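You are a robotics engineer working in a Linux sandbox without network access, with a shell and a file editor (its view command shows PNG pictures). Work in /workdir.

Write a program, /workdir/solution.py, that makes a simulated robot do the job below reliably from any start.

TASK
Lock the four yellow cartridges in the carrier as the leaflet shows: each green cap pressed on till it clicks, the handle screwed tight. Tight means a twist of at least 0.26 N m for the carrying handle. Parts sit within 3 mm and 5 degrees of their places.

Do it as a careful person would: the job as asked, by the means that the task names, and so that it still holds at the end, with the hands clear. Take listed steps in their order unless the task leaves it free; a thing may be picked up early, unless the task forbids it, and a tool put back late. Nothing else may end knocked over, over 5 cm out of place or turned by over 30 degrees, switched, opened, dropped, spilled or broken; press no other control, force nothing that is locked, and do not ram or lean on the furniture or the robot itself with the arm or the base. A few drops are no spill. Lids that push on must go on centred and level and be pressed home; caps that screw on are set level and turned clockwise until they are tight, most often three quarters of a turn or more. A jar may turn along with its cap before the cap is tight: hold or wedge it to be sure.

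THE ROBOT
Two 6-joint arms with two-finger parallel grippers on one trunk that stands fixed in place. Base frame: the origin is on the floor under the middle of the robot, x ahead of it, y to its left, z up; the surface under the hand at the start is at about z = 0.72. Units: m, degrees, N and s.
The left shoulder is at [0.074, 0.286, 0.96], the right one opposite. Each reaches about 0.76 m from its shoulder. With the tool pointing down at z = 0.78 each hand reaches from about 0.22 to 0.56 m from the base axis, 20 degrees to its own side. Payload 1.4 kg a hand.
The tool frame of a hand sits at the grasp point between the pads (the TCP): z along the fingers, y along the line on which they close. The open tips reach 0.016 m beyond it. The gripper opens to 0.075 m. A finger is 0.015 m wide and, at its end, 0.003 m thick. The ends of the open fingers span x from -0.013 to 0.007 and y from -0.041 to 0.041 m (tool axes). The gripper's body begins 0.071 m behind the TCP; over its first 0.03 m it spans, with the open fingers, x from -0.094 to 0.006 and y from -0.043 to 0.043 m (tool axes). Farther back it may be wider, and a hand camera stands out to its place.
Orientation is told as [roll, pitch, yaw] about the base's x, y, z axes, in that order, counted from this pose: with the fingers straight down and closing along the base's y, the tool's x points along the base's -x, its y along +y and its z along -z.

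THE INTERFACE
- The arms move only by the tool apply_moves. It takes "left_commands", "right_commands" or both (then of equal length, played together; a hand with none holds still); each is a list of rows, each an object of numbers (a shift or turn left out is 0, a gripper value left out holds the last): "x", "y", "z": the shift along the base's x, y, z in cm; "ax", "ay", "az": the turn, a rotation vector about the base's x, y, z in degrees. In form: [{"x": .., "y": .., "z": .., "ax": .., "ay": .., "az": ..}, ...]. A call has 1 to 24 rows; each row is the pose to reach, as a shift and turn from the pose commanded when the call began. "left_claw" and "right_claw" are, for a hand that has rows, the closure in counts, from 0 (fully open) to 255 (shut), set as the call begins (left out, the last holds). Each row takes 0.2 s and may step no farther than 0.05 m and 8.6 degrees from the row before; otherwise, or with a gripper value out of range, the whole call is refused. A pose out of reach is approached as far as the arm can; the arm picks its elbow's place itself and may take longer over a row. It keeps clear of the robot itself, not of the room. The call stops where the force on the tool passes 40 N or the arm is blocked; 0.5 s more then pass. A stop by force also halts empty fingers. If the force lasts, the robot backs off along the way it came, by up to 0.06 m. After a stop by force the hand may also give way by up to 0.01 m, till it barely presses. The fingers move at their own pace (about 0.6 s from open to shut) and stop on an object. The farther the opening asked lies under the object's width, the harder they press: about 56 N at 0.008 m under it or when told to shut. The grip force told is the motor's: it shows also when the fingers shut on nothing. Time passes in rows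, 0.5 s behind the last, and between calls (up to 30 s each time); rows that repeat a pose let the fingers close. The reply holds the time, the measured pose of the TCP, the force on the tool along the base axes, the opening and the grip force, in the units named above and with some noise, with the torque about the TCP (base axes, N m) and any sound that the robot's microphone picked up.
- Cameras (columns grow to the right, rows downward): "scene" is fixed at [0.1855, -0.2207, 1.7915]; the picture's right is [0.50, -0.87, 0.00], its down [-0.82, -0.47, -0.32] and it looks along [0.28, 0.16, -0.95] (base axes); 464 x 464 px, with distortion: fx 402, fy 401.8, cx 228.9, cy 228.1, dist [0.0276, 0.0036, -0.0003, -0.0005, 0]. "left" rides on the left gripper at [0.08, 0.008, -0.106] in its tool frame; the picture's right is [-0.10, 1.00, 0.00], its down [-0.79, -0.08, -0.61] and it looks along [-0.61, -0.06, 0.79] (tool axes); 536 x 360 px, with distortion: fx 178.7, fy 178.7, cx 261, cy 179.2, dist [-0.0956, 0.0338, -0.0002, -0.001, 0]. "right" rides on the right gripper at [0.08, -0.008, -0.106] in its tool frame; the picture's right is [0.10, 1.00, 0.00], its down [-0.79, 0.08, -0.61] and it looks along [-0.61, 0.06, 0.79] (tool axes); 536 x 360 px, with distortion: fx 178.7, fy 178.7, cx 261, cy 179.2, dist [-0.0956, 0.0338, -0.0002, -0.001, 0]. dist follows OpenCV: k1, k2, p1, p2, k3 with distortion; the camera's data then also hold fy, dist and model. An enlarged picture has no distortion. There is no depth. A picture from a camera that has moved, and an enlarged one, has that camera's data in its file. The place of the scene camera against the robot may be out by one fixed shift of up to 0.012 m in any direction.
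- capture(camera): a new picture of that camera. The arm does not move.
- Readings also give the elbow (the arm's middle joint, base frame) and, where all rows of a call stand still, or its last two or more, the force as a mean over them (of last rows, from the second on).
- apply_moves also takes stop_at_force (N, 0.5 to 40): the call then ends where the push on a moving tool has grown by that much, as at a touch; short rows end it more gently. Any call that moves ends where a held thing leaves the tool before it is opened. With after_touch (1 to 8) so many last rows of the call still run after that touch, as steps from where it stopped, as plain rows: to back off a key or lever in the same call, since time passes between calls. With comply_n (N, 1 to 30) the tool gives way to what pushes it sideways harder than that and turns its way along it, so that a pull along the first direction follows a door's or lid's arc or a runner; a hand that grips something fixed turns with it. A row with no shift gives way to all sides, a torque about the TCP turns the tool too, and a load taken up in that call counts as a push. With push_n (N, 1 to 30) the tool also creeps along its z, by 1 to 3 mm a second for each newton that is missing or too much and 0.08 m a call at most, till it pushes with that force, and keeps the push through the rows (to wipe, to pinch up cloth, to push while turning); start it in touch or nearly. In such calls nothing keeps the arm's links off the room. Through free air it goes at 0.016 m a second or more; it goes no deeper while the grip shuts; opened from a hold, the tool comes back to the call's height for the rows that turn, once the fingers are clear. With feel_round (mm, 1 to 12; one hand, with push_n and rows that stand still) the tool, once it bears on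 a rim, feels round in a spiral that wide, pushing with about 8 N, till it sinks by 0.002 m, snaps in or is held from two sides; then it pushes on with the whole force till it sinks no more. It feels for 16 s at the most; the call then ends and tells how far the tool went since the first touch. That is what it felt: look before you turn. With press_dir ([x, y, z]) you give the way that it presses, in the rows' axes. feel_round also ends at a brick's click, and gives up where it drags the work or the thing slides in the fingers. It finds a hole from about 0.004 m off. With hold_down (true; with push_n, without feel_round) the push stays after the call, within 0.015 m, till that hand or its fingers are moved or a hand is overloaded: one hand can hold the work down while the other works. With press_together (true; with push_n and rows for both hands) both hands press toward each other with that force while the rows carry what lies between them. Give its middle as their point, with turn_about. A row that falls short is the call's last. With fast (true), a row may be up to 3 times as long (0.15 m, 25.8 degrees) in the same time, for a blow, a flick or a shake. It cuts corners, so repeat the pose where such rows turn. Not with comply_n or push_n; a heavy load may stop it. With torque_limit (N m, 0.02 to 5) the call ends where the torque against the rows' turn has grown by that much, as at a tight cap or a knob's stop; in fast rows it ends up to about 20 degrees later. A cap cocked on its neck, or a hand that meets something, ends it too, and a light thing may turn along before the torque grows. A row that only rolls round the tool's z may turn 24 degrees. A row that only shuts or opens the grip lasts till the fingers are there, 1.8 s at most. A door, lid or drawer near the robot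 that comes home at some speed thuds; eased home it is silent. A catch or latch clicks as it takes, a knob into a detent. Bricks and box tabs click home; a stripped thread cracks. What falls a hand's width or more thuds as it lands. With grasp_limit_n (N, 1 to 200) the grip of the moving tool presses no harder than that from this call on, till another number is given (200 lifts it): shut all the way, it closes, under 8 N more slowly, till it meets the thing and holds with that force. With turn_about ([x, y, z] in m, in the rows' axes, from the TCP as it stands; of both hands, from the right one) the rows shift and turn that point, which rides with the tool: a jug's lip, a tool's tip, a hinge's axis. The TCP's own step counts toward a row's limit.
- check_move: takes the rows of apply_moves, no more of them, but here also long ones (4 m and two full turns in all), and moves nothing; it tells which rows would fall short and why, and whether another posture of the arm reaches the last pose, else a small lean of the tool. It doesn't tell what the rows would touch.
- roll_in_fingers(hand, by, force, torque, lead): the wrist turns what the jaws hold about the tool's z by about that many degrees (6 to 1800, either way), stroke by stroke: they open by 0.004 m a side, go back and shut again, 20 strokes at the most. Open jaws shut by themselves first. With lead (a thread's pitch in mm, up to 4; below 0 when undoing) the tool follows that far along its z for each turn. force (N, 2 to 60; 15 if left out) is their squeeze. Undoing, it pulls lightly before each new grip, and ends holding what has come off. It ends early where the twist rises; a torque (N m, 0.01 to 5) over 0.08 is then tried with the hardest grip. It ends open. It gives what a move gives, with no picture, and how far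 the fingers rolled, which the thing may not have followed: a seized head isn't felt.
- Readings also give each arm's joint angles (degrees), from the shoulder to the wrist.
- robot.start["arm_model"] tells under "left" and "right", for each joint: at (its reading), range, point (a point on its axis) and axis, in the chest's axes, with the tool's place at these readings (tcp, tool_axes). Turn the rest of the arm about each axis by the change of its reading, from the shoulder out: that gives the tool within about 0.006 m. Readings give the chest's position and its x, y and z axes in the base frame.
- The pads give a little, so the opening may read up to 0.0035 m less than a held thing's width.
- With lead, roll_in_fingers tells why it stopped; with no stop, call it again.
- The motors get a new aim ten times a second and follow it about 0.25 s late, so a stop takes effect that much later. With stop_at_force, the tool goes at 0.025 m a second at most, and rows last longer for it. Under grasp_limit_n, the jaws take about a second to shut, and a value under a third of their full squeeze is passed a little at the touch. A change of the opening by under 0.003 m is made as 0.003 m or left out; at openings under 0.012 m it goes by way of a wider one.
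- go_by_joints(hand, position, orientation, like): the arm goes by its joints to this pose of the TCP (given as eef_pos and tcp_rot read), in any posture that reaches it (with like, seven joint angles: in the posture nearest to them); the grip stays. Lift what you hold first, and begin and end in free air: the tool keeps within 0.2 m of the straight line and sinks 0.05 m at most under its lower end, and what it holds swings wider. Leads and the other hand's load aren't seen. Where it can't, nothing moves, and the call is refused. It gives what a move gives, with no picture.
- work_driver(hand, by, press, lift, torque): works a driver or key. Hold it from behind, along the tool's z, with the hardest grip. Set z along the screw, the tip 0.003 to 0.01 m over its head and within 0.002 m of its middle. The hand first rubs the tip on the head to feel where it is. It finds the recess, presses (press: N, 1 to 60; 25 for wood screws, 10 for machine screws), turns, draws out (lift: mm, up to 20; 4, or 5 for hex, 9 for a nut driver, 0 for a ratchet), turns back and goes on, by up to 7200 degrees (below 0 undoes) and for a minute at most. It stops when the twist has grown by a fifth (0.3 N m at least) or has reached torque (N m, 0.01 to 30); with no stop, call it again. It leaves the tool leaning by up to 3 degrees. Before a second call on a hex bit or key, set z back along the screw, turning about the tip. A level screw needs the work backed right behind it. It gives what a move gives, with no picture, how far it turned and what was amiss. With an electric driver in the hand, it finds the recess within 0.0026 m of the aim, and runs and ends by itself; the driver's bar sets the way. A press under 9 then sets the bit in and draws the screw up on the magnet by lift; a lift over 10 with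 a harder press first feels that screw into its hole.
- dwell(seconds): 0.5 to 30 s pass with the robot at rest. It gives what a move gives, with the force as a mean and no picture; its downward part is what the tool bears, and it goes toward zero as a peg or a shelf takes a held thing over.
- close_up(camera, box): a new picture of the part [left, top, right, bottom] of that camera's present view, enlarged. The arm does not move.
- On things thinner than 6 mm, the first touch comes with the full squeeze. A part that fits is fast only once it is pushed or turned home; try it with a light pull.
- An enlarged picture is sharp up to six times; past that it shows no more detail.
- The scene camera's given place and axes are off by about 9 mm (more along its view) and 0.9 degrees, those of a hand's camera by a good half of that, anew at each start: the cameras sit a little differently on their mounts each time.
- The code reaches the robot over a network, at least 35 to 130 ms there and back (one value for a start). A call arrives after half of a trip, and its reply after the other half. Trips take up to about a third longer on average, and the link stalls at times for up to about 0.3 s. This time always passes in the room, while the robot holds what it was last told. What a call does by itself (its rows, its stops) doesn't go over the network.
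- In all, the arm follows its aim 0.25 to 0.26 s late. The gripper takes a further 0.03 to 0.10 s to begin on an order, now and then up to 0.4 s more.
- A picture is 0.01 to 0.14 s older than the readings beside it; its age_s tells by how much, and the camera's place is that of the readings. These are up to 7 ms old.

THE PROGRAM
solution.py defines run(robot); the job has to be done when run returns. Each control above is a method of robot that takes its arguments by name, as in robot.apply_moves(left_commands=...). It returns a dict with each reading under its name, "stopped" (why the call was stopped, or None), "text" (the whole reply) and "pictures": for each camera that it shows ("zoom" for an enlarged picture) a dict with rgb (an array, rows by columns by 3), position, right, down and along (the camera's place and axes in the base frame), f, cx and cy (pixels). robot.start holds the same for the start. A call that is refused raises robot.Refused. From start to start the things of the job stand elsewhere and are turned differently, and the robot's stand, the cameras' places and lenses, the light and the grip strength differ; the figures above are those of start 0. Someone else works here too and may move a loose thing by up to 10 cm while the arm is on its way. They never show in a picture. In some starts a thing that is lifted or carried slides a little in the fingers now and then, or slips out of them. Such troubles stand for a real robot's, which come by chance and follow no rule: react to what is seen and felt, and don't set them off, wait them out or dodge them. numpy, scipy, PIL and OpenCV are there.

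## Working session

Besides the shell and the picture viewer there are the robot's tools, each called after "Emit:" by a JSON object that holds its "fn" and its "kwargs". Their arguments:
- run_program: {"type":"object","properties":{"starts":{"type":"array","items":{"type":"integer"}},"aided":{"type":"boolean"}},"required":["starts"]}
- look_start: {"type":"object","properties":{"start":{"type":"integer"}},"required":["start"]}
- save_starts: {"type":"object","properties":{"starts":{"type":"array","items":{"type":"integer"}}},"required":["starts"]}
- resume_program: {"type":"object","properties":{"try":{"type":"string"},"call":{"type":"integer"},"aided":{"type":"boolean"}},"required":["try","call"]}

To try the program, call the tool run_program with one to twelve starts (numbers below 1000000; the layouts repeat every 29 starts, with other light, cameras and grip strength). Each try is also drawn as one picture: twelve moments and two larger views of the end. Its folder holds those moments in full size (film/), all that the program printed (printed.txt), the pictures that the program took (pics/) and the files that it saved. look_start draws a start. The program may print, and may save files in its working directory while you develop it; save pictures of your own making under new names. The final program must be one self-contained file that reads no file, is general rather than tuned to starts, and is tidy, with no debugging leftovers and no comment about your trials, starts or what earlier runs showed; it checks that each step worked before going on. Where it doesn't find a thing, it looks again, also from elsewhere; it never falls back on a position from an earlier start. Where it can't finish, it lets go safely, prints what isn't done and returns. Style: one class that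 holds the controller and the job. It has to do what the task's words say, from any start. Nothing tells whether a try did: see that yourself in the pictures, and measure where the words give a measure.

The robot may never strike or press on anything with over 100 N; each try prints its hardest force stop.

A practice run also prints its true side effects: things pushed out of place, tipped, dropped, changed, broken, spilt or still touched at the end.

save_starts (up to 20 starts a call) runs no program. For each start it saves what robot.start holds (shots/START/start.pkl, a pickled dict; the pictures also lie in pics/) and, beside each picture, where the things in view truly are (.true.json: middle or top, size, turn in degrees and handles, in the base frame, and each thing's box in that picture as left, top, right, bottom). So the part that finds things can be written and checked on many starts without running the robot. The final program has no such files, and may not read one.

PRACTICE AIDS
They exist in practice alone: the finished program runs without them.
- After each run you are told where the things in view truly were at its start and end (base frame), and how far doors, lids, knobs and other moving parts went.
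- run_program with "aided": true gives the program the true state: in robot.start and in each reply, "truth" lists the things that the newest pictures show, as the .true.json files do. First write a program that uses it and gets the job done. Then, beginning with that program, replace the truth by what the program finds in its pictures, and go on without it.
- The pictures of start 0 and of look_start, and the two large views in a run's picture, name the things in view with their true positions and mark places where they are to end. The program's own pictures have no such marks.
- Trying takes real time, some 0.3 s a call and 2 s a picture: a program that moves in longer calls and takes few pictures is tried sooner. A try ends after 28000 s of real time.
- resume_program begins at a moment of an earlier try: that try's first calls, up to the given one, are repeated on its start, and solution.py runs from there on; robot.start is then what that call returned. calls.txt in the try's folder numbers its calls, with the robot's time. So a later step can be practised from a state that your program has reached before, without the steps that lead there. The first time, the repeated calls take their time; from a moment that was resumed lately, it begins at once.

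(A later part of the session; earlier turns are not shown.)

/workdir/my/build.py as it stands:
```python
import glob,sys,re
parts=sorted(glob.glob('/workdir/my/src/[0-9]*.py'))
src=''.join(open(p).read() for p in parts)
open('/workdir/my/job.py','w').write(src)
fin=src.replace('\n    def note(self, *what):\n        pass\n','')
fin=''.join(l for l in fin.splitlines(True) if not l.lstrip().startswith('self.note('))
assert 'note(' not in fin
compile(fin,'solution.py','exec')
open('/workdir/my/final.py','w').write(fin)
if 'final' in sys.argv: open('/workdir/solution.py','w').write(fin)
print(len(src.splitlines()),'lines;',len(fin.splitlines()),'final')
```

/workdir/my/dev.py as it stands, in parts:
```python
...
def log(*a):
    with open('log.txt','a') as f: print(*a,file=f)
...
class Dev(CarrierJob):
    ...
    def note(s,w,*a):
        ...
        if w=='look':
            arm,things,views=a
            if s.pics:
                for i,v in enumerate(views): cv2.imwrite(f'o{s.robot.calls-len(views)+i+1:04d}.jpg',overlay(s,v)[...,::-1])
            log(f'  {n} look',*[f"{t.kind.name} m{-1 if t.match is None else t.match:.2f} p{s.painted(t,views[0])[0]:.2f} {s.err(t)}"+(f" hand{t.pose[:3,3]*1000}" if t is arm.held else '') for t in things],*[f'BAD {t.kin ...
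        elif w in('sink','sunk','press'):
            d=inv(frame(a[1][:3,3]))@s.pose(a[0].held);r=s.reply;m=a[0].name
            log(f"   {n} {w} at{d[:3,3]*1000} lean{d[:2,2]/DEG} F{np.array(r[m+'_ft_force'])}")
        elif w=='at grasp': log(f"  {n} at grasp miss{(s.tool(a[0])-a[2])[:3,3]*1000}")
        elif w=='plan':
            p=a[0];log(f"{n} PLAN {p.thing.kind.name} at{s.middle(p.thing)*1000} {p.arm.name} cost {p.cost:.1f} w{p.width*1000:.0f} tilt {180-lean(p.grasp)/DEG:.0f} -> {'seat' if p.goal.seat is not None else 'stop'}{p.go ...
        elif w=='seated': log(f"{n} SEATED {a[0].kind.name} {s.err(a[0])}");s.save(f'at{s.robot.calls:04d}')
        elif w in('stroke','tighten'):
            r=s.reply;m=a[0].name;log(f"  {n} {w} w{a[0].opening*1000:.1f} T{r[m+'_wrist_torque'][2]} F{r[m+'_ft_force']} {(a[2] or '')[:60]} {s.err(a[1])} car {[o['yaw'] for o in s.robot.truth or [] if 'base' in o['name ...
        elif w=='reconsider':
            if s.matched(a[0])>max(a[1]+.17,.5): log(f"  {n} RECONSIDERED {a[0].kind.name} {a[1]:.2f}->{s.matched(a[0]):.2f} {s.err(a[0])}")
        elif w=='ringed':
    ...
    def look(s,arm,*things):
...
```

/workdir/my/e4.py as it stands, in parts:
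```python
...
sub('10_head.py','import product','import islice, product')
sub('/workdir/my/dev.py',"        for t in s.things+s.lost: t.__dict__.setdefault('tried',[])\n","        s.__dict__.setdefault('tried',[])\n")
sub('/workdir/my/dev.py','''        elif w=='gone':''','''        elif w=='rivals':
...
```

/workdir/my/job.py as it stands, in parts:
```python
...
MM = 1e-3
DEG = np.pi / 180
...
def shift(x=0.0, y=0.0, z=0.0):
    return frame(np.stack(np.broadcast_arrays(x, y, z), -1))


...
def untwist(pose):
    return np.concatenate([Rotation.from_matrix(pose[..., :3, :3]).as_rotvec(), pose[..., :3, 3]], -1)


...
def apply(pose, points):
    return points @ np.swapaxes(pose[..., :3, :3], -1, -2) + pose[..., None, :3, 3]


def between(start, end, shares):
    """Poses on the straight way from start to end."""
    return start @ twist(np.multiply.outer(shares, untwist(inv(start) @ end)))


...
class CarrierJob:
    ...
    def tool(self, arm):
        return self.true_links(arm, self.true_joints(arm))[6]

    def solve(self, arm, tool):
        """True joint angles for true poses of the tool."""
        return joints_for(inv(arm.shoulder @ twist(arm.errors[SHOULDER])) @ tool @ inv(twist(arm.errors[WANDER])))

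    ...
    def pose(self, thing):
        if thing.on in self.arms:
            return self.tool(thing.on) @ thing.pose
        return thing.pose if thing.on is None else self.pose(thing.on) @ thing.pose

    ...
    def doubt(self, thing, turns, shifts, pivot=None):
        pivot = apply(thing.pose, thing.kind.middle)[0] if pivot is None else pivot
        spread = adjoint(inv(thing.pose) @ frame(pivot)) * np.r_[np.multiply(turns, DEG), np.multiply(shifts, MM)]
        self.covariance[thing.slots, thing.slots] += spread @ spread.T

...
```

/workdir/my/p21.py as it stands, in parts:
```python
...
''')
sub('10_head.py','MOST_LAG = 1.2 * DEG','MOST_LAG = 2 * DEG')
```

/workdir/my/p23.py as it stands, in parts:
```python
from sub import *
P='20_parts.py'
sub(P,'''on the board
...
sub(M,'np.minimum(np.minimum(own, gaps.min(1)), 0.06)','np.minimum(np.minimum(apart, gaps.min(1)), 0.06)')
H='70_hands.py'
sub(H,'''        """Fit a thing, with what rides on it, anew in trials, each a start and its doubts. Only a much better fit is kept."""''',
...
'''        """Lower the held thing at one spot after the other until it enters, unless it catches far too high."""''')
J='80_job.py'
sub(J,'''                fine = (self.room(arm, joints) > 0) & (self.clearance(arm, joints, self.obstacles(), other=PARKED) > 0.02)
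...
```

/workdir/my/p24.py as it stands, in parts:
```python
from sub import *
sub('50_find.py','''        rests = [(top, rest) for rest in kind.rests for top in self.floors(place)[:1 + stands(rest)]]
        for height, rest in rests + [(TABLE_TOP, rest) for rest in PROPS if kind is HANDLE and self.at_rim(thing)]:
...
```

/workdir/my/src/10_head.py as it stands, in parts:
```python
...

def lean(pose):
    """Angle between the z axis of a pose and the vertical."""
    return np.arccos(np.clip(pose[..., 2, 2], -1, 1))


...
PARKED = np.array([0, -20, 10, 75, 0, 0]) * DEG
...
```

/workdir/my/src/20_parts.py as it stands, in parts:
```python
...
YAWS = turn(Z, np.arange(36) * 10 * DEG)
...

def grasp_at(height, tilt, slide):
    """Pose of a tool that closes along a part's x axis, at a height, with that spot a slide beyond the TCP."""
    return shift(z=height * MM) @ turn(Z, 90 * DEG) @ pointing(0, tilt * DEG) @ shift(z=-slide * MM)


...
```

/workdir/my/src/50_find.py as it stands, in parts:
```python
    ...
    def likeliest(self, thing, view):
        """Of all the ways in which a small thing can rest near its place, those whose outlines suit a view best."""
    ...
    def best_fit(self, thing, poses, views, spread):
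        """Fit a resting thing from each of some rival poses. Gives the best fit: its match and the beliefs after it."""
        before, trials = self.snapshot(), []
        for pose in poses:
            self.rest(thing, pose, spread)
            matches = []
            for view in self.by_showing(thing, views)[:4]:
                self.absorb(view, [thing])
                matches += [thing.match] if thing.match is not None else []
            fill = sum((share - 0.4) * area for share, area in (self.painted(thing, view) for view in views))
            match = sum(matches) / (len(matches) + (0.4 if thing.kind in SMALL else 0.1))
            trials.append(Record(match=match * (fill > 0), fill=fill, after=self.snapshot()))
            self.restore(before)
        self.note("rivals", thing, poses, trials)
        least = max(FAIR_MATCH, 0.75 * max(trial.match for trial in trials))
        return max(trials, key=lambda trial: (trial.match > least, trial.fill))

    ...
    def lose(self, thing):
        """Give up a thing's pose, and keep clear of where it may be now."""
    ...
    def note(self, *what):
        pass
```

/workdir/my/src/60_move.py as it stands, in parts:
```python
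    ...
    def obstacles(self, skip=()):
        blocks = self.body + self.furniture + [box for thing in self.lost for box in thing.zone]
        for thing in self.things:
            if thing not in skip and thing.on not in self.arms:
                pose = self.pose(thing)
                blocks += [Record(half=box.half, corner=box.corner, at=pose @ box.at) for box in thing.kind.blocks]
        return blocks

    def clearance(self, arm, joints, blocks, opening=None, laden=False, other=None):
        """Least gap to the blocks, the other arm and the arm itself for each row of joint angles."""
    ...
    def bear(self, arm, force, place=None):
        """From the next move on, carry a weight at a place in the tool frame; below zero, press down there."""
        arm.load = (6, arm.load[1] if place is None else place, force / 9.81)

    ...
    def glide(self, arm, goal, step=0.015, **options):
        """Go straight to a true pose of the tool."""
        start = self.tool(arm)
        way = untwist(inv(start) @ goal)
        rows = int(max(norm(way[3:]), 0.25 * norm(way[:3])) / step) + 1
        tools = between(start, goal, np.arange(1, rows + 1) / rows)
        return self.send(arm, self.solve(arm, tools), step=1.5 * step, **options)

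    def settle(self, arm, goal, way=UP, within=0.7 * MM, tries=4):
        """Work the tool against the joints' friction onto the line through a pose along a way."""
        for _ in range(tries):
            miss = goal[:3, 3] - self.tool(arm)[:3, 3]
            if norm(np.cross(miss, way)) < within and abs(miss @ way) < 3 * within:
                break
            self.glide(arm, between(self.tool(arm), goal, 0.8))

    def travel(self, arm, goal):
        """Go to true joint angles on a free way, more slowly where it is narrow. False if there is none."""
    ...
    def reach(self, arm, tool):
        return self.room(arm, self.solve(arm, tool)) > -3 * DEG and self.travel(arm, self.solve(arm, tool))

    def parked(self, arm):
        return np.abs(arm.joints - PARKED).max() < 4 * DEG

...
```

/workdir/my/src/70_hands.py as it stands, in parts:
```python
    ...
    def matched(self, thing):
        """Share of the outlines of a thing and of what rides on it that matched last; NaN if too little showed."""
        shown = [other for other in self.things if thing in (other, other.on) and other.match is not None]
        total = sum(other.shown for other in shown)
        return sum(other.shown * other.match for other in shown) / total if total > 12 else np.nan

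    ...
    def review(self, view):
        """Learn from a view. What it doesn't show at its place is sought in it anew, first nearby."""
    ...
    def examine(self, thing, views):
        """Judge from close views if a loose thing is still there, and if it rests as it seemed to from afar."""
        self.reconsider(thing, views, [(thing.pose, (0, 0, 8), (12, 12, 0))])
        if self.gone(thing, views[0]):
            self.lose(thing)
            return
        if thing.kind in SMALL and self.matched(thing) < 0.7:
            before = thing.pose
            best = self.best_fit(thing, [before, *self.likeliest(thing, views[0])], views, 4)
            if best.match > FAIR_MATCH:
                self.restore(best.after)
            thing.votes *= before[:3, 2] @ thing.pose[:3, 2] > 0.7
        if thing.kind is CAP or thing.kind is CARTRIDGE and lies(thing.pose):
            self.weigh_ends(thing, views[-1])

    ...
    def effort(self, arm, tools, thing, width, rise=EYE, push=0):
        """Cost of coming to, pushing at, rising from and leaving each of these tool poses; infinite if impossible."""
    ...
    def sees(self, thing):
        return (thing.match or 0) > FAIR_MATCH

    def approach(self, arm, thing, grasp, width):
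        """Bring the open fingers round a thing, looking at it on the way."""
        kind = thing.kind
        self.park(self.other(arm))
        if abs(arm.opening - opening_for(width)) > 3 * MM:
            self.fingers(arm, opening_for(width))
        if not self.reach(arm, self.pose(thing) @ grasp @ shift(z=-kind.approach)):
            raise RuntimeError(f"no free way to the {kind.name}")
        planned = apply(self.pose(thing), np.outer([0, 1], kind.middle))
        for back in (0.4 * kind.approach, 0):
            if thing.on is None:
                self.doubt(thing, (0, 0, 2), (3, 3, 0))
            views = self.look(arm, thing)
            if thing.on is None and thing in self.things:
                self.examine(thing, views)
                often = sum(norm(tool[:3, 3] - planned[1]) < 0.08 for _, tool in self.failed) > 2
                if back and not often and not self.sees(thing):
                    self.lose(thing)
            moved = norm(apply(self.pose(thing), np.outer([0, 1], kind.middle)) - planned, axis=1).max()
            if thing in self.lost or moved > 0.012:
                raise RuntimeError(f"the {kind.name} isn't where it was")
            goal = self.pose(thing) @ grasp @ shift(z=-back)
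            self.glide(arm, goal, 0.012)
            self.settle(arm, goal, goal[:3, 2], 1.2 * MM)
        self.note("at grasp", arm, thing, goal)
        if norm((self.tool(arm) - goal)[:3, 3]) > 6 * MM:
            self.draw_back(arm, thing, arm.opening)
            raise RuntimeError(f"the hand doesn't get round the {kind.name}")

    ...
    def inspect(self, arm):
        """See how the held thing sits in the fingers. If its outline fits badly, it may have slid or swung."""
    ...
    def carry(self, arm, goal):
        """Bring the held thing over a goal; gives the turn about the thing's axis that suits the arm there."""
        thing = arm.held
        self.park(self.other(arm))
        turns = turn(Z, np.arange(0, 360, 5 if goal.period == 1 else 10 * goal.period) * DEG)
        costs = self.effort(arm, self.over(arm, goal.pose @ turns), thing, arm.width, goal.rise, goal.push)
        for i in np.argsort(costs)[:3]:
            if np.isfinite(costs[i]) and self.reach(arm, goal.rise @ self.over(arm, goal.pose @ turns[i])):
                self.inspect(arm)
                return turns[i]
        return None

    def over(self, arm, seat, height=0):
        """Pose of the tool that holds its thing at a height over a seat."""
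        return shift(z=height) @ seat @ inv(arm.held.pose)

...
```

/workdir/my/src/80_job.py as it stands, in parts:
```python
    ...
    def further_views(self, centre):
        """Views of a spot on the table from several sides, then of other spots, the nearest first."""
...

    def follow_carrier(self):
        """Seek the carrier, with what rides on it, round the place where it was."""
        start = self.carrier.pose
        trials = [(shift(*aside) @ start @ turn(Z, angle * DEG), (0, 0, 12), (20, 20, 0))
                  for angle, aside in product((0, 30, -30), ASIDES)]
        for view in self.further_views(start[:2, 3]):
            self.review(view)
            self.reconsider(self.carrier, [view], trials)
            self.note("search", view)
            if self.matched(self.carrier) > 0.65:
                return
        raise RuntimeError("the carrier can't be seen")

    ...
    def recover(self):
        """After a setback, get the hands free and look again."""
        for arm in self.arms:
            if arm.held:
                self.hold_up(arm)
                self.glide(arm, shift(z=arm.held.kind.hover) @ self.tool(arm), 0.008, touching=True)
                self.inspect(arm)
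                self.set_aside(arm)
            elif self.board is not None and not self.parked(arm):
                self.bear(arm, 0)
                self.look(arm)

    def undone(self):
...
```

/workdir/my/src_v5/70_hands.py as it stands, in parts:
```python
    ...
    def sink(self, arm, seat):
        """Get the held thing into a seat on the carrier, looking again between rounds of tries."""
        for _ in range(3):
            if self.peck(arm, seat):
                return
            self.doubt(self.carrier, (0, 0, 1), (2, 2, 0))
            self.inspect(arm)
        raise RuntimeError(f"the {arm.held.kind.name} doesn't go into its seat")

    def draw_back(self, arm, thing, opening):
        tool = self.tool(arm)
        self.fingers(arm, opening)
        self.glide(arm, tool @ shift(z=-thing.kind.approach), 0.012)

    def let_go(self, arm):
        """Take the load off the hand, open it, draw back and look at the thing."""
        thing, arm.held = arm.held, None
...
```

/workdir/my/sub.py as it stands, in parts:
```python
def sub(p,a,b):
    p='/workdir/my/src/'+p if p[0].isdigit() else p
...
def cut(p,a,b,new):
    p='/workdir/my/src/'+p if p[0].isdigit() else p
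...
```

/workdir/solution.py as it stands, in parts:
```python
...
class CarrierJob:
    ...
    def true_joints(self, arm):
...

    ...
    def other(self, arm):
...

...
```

```bash
cd /workdir/my; python3 build.py final; grep -n -E "SETBACK|PLAN|SEATED|GONE|RECONS|SEARCH|!!" ../runs/046_start102/log.txt | grep -v -E "heard|torque grew" | cut -c1-190 | head -60
```

```text
2103 lines; 2081 final
4:#26 t42 PLAN cap at[604.1 -70.5 743.1] right cost 6.2 w23 tilt 30 -> stop[340.  75. 735.] lean 0
18:#57 t92 PLAN cartridge at[365.  171.6 816.3] right cost 0.6 w65 tilt 50 -> seat[530.5 -23.4 742.1] lean 0
38:#100 t144 SEATED cartridge err[-0.1  0.9 -0.1] true[ 40.  -41.    7.5] tilt 0.1/0 yaw 47.0
40:#100 t144 PLAN cartridge at[442.8 275.  816.6] left cost 1.0 w65 tilt 50 -> seat[530.1  55.8 741.9] lean 0
58:  #137 t197 RECONSIDERED cartridge 0.49->0.73 err[-0.7 -0.   1.1] true[40.  40.   8.5] tilt 0.1/0 yaw 128.0
59:#137 t197 SEATED cartridge err[-0.  -0.  -1.2] true[40.  40.   8.5] tilt 0.1/0 yaw 128.0
61:#137 t197 PLAN cartridge at[602.3 274.8 816.2] left cost 0.1 w65 tilt 40 -> seat[450.1  57.2 742. ] lean 0
95:#202 t292 SEATED cartridge err[-1.   0.  -0.2] true[-39.   40.    7.5] tilt 0.1/0 yaw -44.0
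97:#202 t292 PLAN cartridge at[563.1 157.2 816.4] left cost 1.6 w65 tilt 60 -> seat[449.9 -23.  742.3] lean 0
115:#243 t342 SEATED cartridge err[-0.9 -0.1 -0. ] true[-39.  -40.    7.5] tilt 0.1/0 yaw 2.0
117:#243 t342 PLAN yoke plate at[ 520.5 -318.8  753.5] right cost 1.1 w30 tilt 40 -> seat[489.9  17.3 914.9] lean 0
134:#286 t384 SEATED yoke plate err[ 1.   1.1 -0. ] true[ -1.  -1. 180.] tilt 0.1/0 yaw -89.0
136:#286 t384 PLAN cap at[340.7  76.4 743.1] right cost 1.8 w23 tilt 20 -> seat[450.5 -23.1 924. ] lean 0
140:#293 t395 SETBACK the cap isn't where it was
142:#294 t395 PLAN cap at[ 395.2 -203.6  743.2] right cost 1.9 w23 tilt 20 -> seat[450.7 -23.3 924. ] lean 0
151:  #309 t412 RECONSIDERED cap 0.10->0.75 err[-1.8 -0.4  2.1] true[-42. -41. 215.] tilt 0.5/6 yaw 107.0
158:#321 t425 SEATED cap err[-0.   1.2  0.1] true[-40. -41. 189.] tilt 0.1/0 yaw 105.0
160:#321 t425 PLAN cap at[381.4 141.7 743. ] left cost 2.0 w23 tilt 20 -> seat[450.3  57.1 923.9] lean 0
174:#353 t460 SEATED cap err[ 0.   1.1 -0. ] true[-40.  39. 189.] tilt 0.1/0 yaw 61.0
176:#353 t460 PLAN cap at[477.  146.1 743.1] left cost 2.6 w23 tilt 35 -> seat[530.2  57.3 923.9] lean 0
191:#391 t497 SEATED cap err[ 0.1  0.  -0.1] true[ 40.  40. 189.] tilt 0.1/0 yaw -155.0
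195:#394 t529 PLAN cap at[680.5  69.9 731.7] left cost 26.9 w23 tilt 50 -> stop[419.  353.1 747.5] lean 95
199:   !! #399 {'the left forearm leant on something, up to 18 N': ''}
200:   !! #400 {'stopped': 'stopped in row 14 (left hand): the arm was blocked (hand on something outside); the commanded pose is now the measured one', 'the left wrist leant on something, u
201:#400 t572 SETBACK the left arm was stopped in row 14 (left hand): the arm was blocked (hand on something outside); the commanded pose is now the measured one
203:#401 t572 PLAN cap at[682.6  63.3 728.8] left cost 33.9 w23 tilt 130 -> stop[415.  352.  747.5] lean 95
204:#401 t572 SETBACK no free way to the cap
206:#402 t572 PLAN cap at[682.3  63.7 728.7] left cost 35.3 w23 tilt 130 -> stop[415.  352.  747.5] lean 95
207:   !! #403 {'the left wrist leant on something, up to 7 N': ''}
208:   !! #404 {'the left forearm leant on something, up to 12 N': ''}
221:#431 t672 PLAN cap at[416.9 359.1 746.9] left cost 4.2 w23 tilt 55 -> seat[529.3 -21.4 924. ] lean 0
229:  #453 t703 RECONSIDERED carrier 0.14->0.91 err[0. 0. 0.] true[0. 0. 0.] tilt 0.1/0 yaw -108.0
230:#453 t703 SEARCH lost []
242:   !! #484 {'stopped': 'stopped in row 10 (left hand): the arm was blocked; the commanded pose is now the measured one'}
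255:#511 t767 SEATED cap err[ 1.  -0.1  0.1] true[ 25. -50. 189.] tilt 0.1/0 yaw -150.0
257:#511 t767 PLAN handle at[ 331.1 -179.1  746.9] right cost 9.1 w32 tilt 110 -> stop[ 363.9 -182.8  753.2] lean 103
267:#536 t793 PLAN handle at[ 384.6 -195.8  747.7] right cost 2.7 w32 tilt 80 -> seat[475.9 -62.6 946. ] lean 0
280:#566 t825 SEATED handle err[0.  0.2 0.5] true[  0.    0.  210.5] tilt 0.1/0 yaw 112.0
```

View /workdir/runs/046_start102/film.png

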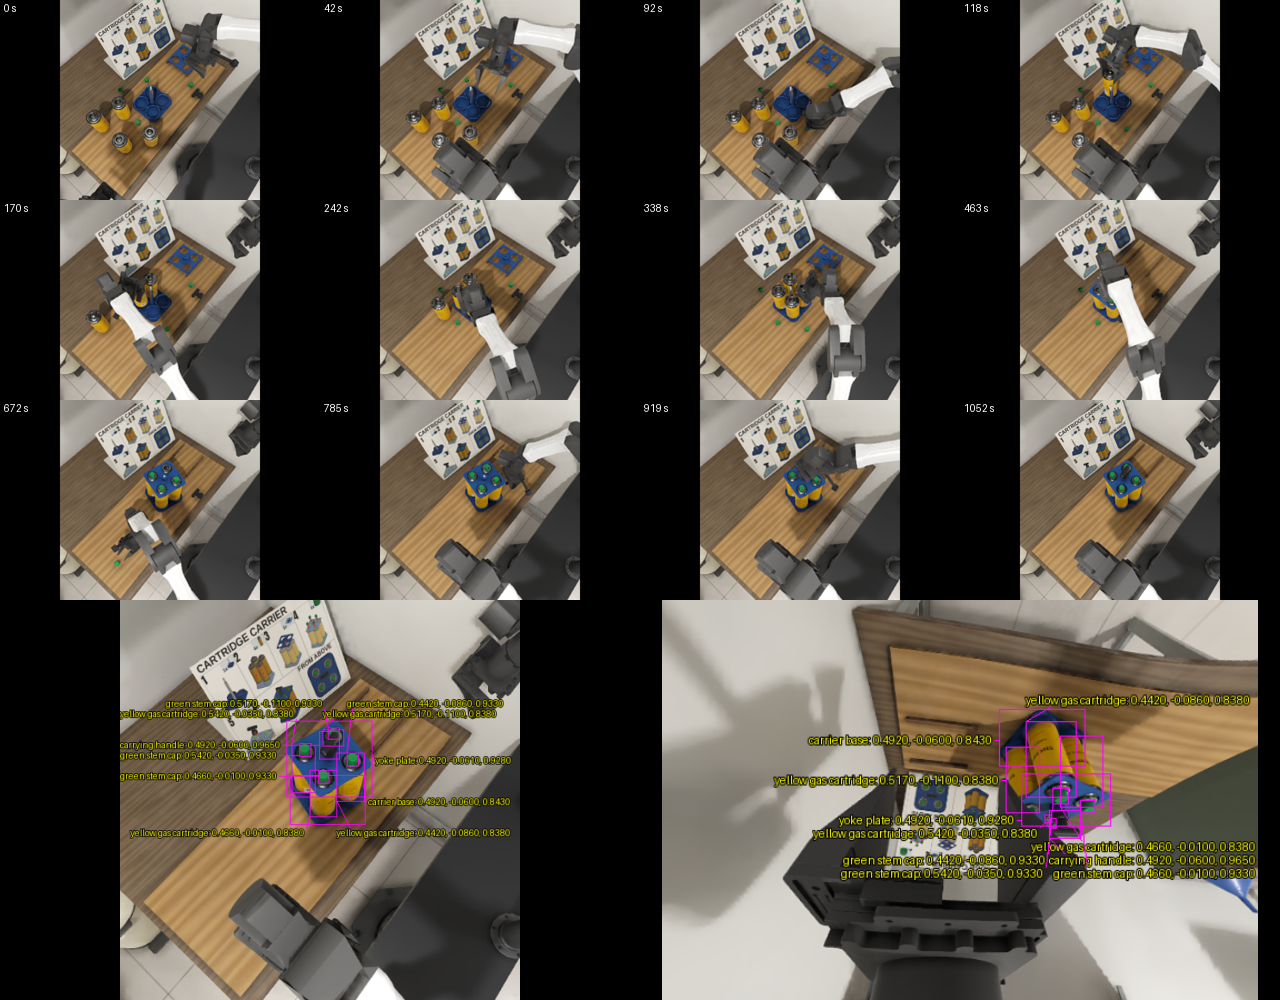

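```bash
cd /workdir/my; sed -n '1,3p;191,232p' ../runs/046_start102/log.txt | cut -c1-260; grep -h -o -E "the (left|right) [a-z ]+ leant on [a-z ]+, up to [0-9]+ N" ../runs/04[0-6]*/log.txt | wc -l; grep -l leant ../runs/04[0-6]*/log.txt; ls ../runs/046_start102 | grep -E "^(at|look0(39|40|41))" | tr '\n' ' '
```

```text
  #26 t42 rivals handle ['m0.80 f1141 ax[1. 0.]', 'm0.49 f874 ax[-0.5  0.8]', 'm0.56 f949 ax[-0.5 -0.8]', 'm0.80 f1142 ax[1.  0.2]', 'm0.82 f1143 ax[ 1.  -0.2]', 'm0.22 f651 ax[0. 0.]', 'm0.29 f768 ax[0. 0.]', 'm0.80 f1142 ax[ 1.  -0.2]', 'm0.67 f1033 ax[1.  0
SURVEY []
saved at0026 cpu 11
#391 t497 SEATED cap err[ 0.1  0.  -0.1] true[ 40.  40. 189.] tilt 0.1/0 yaw -155.0
saved at0391 cpu 66
  #394 t529 rivals cap ['m0.67 f2870 ax[0. 0.]', 'm0.67 f2859 ax[0. 0.]', 'm0.76 f3050 ax[ 0. -0.]', 'm0.73 f3050 ax[-0.3  0.9]', 'm0.75 f3041 ax[-0.6  0.8]']
  #394 t529 ENDS votes 0.81 axis[-0.5  0.9] err[-1.9  4.5  2.7] true[192.  48. -15.] tilt 97.7/180 yaw 99.0
#394 t529 PLAN cap at[680.5  69.9 731.7] left cost 26.9 w23 tilt 50 -> stop[419.  353.1 747.5] lean 95
  #398 t563 look cap m0.60 p0.77 err[-3.4  3.9  2.5] true[192.  48. -15.] tilt 97.9/180 yaw 99.0
  #398 t563 rivals cap ['m0.58 f3154 ax[-0.5  0.8]', 'm0.70 f3366 ax[0. 0.]', 'm0.81 f3510 ax[ 0. -0.]', 'm0.59 f3314 ax[-0.6 -0.8]', 'm0.54 f3282 ax[-1.  -0.2]']
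  #398 t563 ENDS votes 0.17 axis[-0.  0.] err[ 1.  -2.9 -0.8] true[192.  48. -15.] tilt 180.0/180 yaw 99.0
   !! #399 {'the left forearm leant on something, up to 18 N': ''}
   !! #400 {'stopped': 'stopped in row 14 (left hand): the arm was blocked (hand on something outside); the commanded pose is now the measured one', 'the left wrist leant on something, up to 15 N': ''}
#400 t572 SETBACK the left arm was stopped in row 14 (left hand): the arm was blocked (hand on something outside); the commanded pose is now the measured one
  #401 t572 look BAD cap 0.20/20/p0.62
#401 t572 PLAN cap at[682.6  63.3 728.8] left cost 33.9 w23 tilt 130 -> stop[415.  352.  747.5] lean 95
#401 t572 SETBACK no free way to the cap
  #402 t572 look
#402 t572 PLAN cap at[682.3  63.7 728.7] left cost 35.3 w23 tilt 130 -> stop[415.  352.  747.5] lean 95
   !! #403 {'the left wrist leant on something, up to 7 N': ''}
   !! #404 {'the left forearm leant on something, up to 12 N': ''}
  #407 t647 look cap m0.87 p0.85 err[-12.6 -79.8  -0.8] true[205. 129. -15.] tilt 179.9/180 yaw 99.0 BAD carrier 0.00/29/p0.11
  #407 t647 ENDS votes 0.17 axis[-0. -0.] err[-12.6 -79.8  -0.8] true[205. 129. -15.] tilt 179.9/180 yaw 99.0
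  #412 t651 look cap m0.87 p0.82 err[-11.3 -79.4  -0.8] true[205. 129. -15.] tilt 179.9/180 yaw 99.0 BAD carrier 0.00/17/p0.20
  #412 t651 ENDS votes 0.17 axis[-0. -0.] err[-11.3 -79.4  -0.8] true[205. 129. -15.] tilt 179.9/180 yaw 99.0
  #415 t654 at grasp miss[-0.3 -0.2 -0. ]
  #419 t657 look cap m0.97 p0.92 err[-13.4 -80.6  -0.8] true[205. 132.  14.] tilt 179.2/179 yaw 98.0 hand[-2.2  0.3  9.9] BAD carrier 0.11/18/p0.08
  #422 t663 look cap m1.00 p0.96 err[-13.5 -81.6   0.2] true[-59. 428.  40.] tilt 93.9/94 yaw 3.0 hand[-2.   0.4  9.6]
   #424 t667 sink at[ 0.3 -0.4 -0.2] lean[ 0.  57.1] F[0.5 0.  1.3]
   #425 t668 sink at[ 0.3 -0.4 -0.5] lean[ 0.  57.1] F[-1.5 -0.1  2.7]
   #426 t668 sunk at[ 0.8 -0.1  0.4] lean[ 0.1 57.1] F[ 1.  -0.2  2.9]
  #431 t672 look cap m1.00 p0.94 err[-14.4 -80.8   0.9] true[-58. 422.   2.] tilt 90.6/91 yaw 0.0
  #431 t672 ENDS votes 0.17 axis[-0.  1.] err[-14.4 -80.8   0.9] true[-58. 422.   2.] tilt 90.6/91 yaw 0.0
#431 t672 PLAN cap at[416.9 359.1 746.9] left cost 4.2 w23 tilt 55 -> seat[529.3 -21.4 924. ] lean 0
  #436 t681 look cap m0.93 p0.96 err[-15.2 -82.    0.8] true[-58. 422.   2.] tilt 90.4/91 yaw 0.0
  #436 t681 ENDS votes 0.17 axis[-0.  1.] err[-15.2 -82.    0.8] true[-58. 422.   2.] tilt 90.4/91 yaw 0.0
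  #441 t684 look cap m0.96 p0.97 err[-14.6 -83.2   0.8] true[-58. 422.   2.] tilt 90.3/91 yaw 0.0
  #441 t684 ENDS votes 0.17 axis[-0.  1.] err[-14.6 -83.2   0.8] true[-58. 422.   2.] tilt 90.3/91 yaw 0.0
  #442 t686 at grasp miss[-0.2  0.9  1.8]
  #446 t688 look cap m0.76 p0.99 err[-14.5 -82.7   0.5] true[-61. 420.  36.] tilt 90.8/91 yaw 1.0 hand[10.4  0.3 20.2]
  #450 t695 look cap m0.78 p0.98 err[-13.5 -67.3  33.4] true[ 50.  27. 189.] tilt 0.8/0 yaw -172.0 hand[10.5  0.3 20. ]
  #453 t703 RECONSIDERED carrier 0.14->0.91 err[0. 0. 0.] true[0. 0. 0.] tilt 0.1/0 yaw -108.0
#453 t703 SEARCH lost []
  #457 t712 look cap m0.76 p0.92 err[ 0.3  0.6 -0.7] true[ 26. -47. 213.] tilt 0.1/1 yaw -150.0 hand[10.6  0.3 19.9]
  #459 t712 look cap m1.00 p0.91 err[ 0.9  0.4 -0.6] true[ 26. -47. 213.] tilt 0.1/1 yaw -150.0
5
../runs/040_start31/log.txt
../runs/046_start102/log.txt
at0026.pkl at0100.pkl at0137.pkl at0202.pkl at0243.pkl at0286.pkl at0321.pkl at0353.pkl at0391.pkl at0511.pkl at0566.pkl look0391.pkl look0398.pkl look0401.pkl look0402.pkl look0407.pkl look0412.pkl look0419.pkl 
```

```bash
cd /workdir/my; export OMP_NUM_THREADS=1; cp -r src src_v12; cat > p25.py <<'EOF'
from sub import *
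sub('20_parts.py','''def grasp_at(''','''def spun_like(kind, pose, model):
    """Of the poses in which a part looks the same as in this one, the one that is turned most like a model."""
    spun = pose @ YAWS[::kind.period]
    return spun[(spun * model)[:, :3, :3].sum((1, 2)).argmax()]


def grasp_at(''')
H='70_hands.py'
sub(H,'''            best = self.best_fit(thing, [before, *self.likeliest(thing, views[0])], views, 4)
''','''            rivals = [spun_like(thing.kind, pose, before) for pose in self.likeliest(thing, views[0])]
            best = self.best_fit(thing, [before, *rivals], views, 4)
''')
sub('50_find.py','(trial.match > least, trial.fill))','(trial.match > least, trial.fill * (5 + trial.match)))')
cut(H,'        planned = apply(self.pose(thing), np.outer([0, 1], kind.middle))','        self.note("at grasp"','''        planned = self.pose(thing) @ grasp
        often = sum(norm((tool - planned)[:3, 3]) < 0.08 for _, tool in self.failed) > 2
        for back in (0.4 * kind.approach, 0):
            if thing.on is None:
                self.doubt(thing, (0, 0, 2), (3, 3, 0))
            views = self.look(arm, thing)
            if thing.on is None and thing in self.things:
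                self.examine(thing, views)
                if back and not often and not self.sees(thing):
                    self.lose(thing)
            change = untwist(inv(planned) @ self.pose(thing) @ grasp)
            if thing in self.lost or norm(change[:3]) > 15 * DEG or norm(change[3:]) > 12 * MM:
                raise RuntimeError(f"the {kind.name} isn't where it was")
            goal = self.pose(thing) @ grasp @ shift(z=-back)
            way = self.solve(arm, between(self.tool(arm), goal, np.arange(1, 5) / 4))
            self.note("way", self.clearance(arm, way, self.obstacles([thing])).min(), change)
            if self.clearance(arm, way, self.obstacles([thing])).min() < -(4 + self.daring) * MM:
                raise RuntimeError(f"no room to grasp the {kind.name}")
            self.glide(arm, goal, 0.012)
            self.settle(arm, goal, goal[:3, 2], 1.2 * MM)
''')
J='80_job.py'
sub(J,'''    def follow_carrier(self):
        """Seek the carrier, with what rides on it, round the place where it was."""
''','''    def follow_carrier(self):
        """Seek the carrier, with what rides on it, round the place where it was; first without moving."""
''')
sub(J,'''        for view in self.further_views(start[:2, 3]):
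            self.review(view)
            self.reconsider''','''        for view in chain(map(self.picture, self.arms), self.further_views(start[:2, 3])):
            self.review(view)
            self.reconsider''')
sub(J,'''            elif self.board is not None and not self.parked(arm):
                self.bear(arm, 0)
                self.look(arm)
''','''            elif self.board is not None:
                self.bear(arm, 0)
                self.look(arm)
                if self.matched(self.carrier) < 0.35:
                    self.follow_carrier()
''')
sub('/workdir/my/dev.py','''        elif w=='at grasp':''','''        elif w=='way':
            if a[0]<0 or norm(a[1][:3])>7*DEG: log(f"  {n} WAY gap {a[0]*1000:.1f} turn {norm(a[1][:3])/DEG:.1f} shift {norm(a[1][3:])*1000:.1f}")
        elif w=='at grasp':''')
EOF
python3 p25.py; python3 build.py; python3 lint.py; grep -n "def follow_carrier" -A16 src/80_job.py; grep -n "def parked" -B1 -A6 src/60_move.py; grep -n "parked(" src/*; ls; cat run_res*.py 2>/dev/null | head -30
```

```text
2116 lines; 2093 final
unused fn run
unread attrs []
triple blank []
no doc ['__init__']
73:    def follow_carrier(self):
74-        """Seek the carrier, with what rides on it, round the place where it was; first without moving."""
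75-        start = self.carrier.pose
76-        trials = [(shift(*aside) @ start @ turn(Z, angle * DEG), (0, 0, 12), (20, 20, 0))
77-                  for angle, aside in product((0, 30, -30), ASIDES)]
78-        for view in chain(map(self.picture, self.arms), self.further_views(start[:2, 3])):
79-            self.review(view)
80-            self.reconsider(self.carrier, [view], trials)
81-            self.note("search", view)
82-            if self.matched(self.carrier) > 0.65:
83-                return
84-        raise RuntimeError("the carrier can't be seen")
85-
86-    def search(self):
87-        """Look from more and more places until no part is lost."""
88-        zones = [box.at[:2, 3] for thing in self.lost for box in thing.zone]
89-        views = []
210-
211:    def parked(self, arm):
212-        return np.abs(arm.joints - PARKED).max() < 4 * DEG
213-
214-    def park(self, arm):
215-        return self.parked(arm) or self.travel(arm, self.true_joints(arm) - arm.joints + PARKED)
216-
src/60_move.py:211:    def parked(self, arm):
src/60_move.py:215:        return self.parked(arm) or self.travel(arm, self.true_joints(arm) - arm.joints + PARKED)
__pycache__
a.png
a1.txt
a2.txt
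b.png
ba.py
build.py
c.png
cams.py
cams5.pkl
cams8.pkl
colours.pkl
dev.py
dim.json
dim2.json
dims.py
drops.txt
dry.py
e1.py
e2.py
e3.py
e4.py
e5.py
e6.py
err.py
err2.py
f1.txt
f2.txt
final.py
job.py
kin0.py
lg.py
lib.py
lint.py
mo.py
mont.py
ortho.py
p1.py
p10.py
p11.py
p12.py
p13.py
p14.py
p15.py
p16.py
p17.py
p18.py
p19.py
p2.py
p20.py
p21.py
p22.py
p23.py
p24.py
p25.py
p3.py
p4.py
p5.py
p6.py
p7.py
p8.py
p9.py
pick_survey.py
relook.py
run_all.py
run_hook.py
sfm.py
sl.sh
sm.sh
src
src_v1
src_v10
src_v11
src_v12
src_v2
src_v3
src_v4
src_v5
src_v6
src_v7
src_v8
src_v9
sub.py
t_42.py
t_all_looks.py
t_bias.py
t_bias2.py
t_block.py
t_body.py
t_body2.py
t_c15.py
t_c41.py
t_cap.py
t_cap2.py
t_col.py
t_col2.py
t_cov.py
t_crop.py
t_drop.py
t_ends.py
t_find.py
t_h.py
t_h2.py
t_han.py
t_hard.py
t_hard2.py
t_hollow.py
t_hover.py
t_hres.py
t_lag.py
t_leaf.py
t_mc.py
t_mnt.py
t_mnt2.py
t_order.py
t_park.py
t_plan.py
t_plat.py
t_plat2.py
t_plat3.py
t_press.py
t_r2.py
t_r3.py
t_raw.py
t_res.py
t_rim.py
t_route.py
t_seat.py
t_short.py
t_slide.py
t_stiff.py
t_stroke.py
t_w2.py
t_w3.py
t_w4.py
t_w5.py
t_w6.py
t_why.py
t_why2.py
t_wire.py
vis.py
x_body.py
x_yoke.py
```

```bash
cd /workdir/my; export OMP_NUM_THREADS=1; cat > p26.py <<'EOF'
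from sub import *
sub('10_head.py','''def lean(pose):''','''def alike(pose, other):
    """True if two poses of a tool are so near that a plan for one holds for the other."""
    step = untwist(inv(pose) @ other)
    return norm(step[:3]) < 12 * DEG and norm(step[3:]) < 12 * MM


def lean(pose):''')
H='70_hands.py'
sub(H,'''            change = untwist(inv(planned) @ self.pose(thing) @ grasp)
            if thing in self.lost or norm(change[:3]) > 15 * DEG or norm(change[3:]) > 12 * MM:
''','''            if thing in self.lost or not alike(planned, self.pose(thing) @ grasp):
''')
sub(H,'.min(), change)','.min(), untwist(inv(planned) @ self.pose(thing) @ grasp))')
cut(H,'        costs = self.effort(arm, self.over(arm, goal.pose @ turns)','    def over(','''        for _ in range(3):
            tools = self.over(arm, goal.pose @ turns)
            costs = self.effort(arm, tools, thing, arm.width, goal.rise, goal.push)
            for i in np.argsort(costs)[:3]:
                if np.isfinite(costs[i]) and self.reach(arm, goal.rise @ tools[i]):
                    break
            else:
                return None
            self.inspect(arm)
            if alike(tools[i], self.over(arm, goal.pose @ turns[i])):
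                return turns[i]
        return None

''')
sub('60_move.py','''    def parked(self, arm):
        return np.abs(arm.joints - PARKED).max() < 4 * DEG

    def park(self, arm):
        return self.parked(arm) or self.travel(arm, self.true_joints(arm) - arm.joints + PARKED)
''','''    def park(self, arm):
        way = PARKED - arm.joints
        return np.abs(way).max() < 4 * DEG or self.travel(arm, self.true_joints(arm) + way)
''')
EOF
python3 p26.py; python3 build.py; python3 lint.py | tr '\n' ';'; grep -n "def carry" -A22 src/70_hands.py | tail -20; cp run_all.py ../solution.py
```

```text
2125 lines; 2102 final
unused fn run;unread attrs [];triple blank [];no doc ['__init__'];284-        self.park(self.other(arm))
285-        turns = turn(Z, np.arange(0, 360, 5 if goal.period == 1 else 10 * goal.period) * DEG)
286-        for _ in range(3):
287-            tools = self.over(arm, goal.pose @ turns)
288-            costs = self.effort(arm, tools, thing, arm.width, goal.rise, goal.push)
289-            for i in np.argsort(costs)[:3]:
290-                if np.isfinite(costs[i]) and self.reach(arm, goal.rise @ tools[i]):
291-                    break
292-            else:
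293-                return None
294-            self.inspect(arm)
295-            if alike(tools[i], self.over(arm, goal.pose @ turns[i])):
296-                return turns[i]
297-        return None
298-
299-    def over(self, arm, seat, height=0):
300-        """Pose of the tool that holds its thing at a height over a seat."""
301-        return shift(z=height) @ seat @ inv(arm.held.pose)
302-
303-    def height(self, arm, seat):
```

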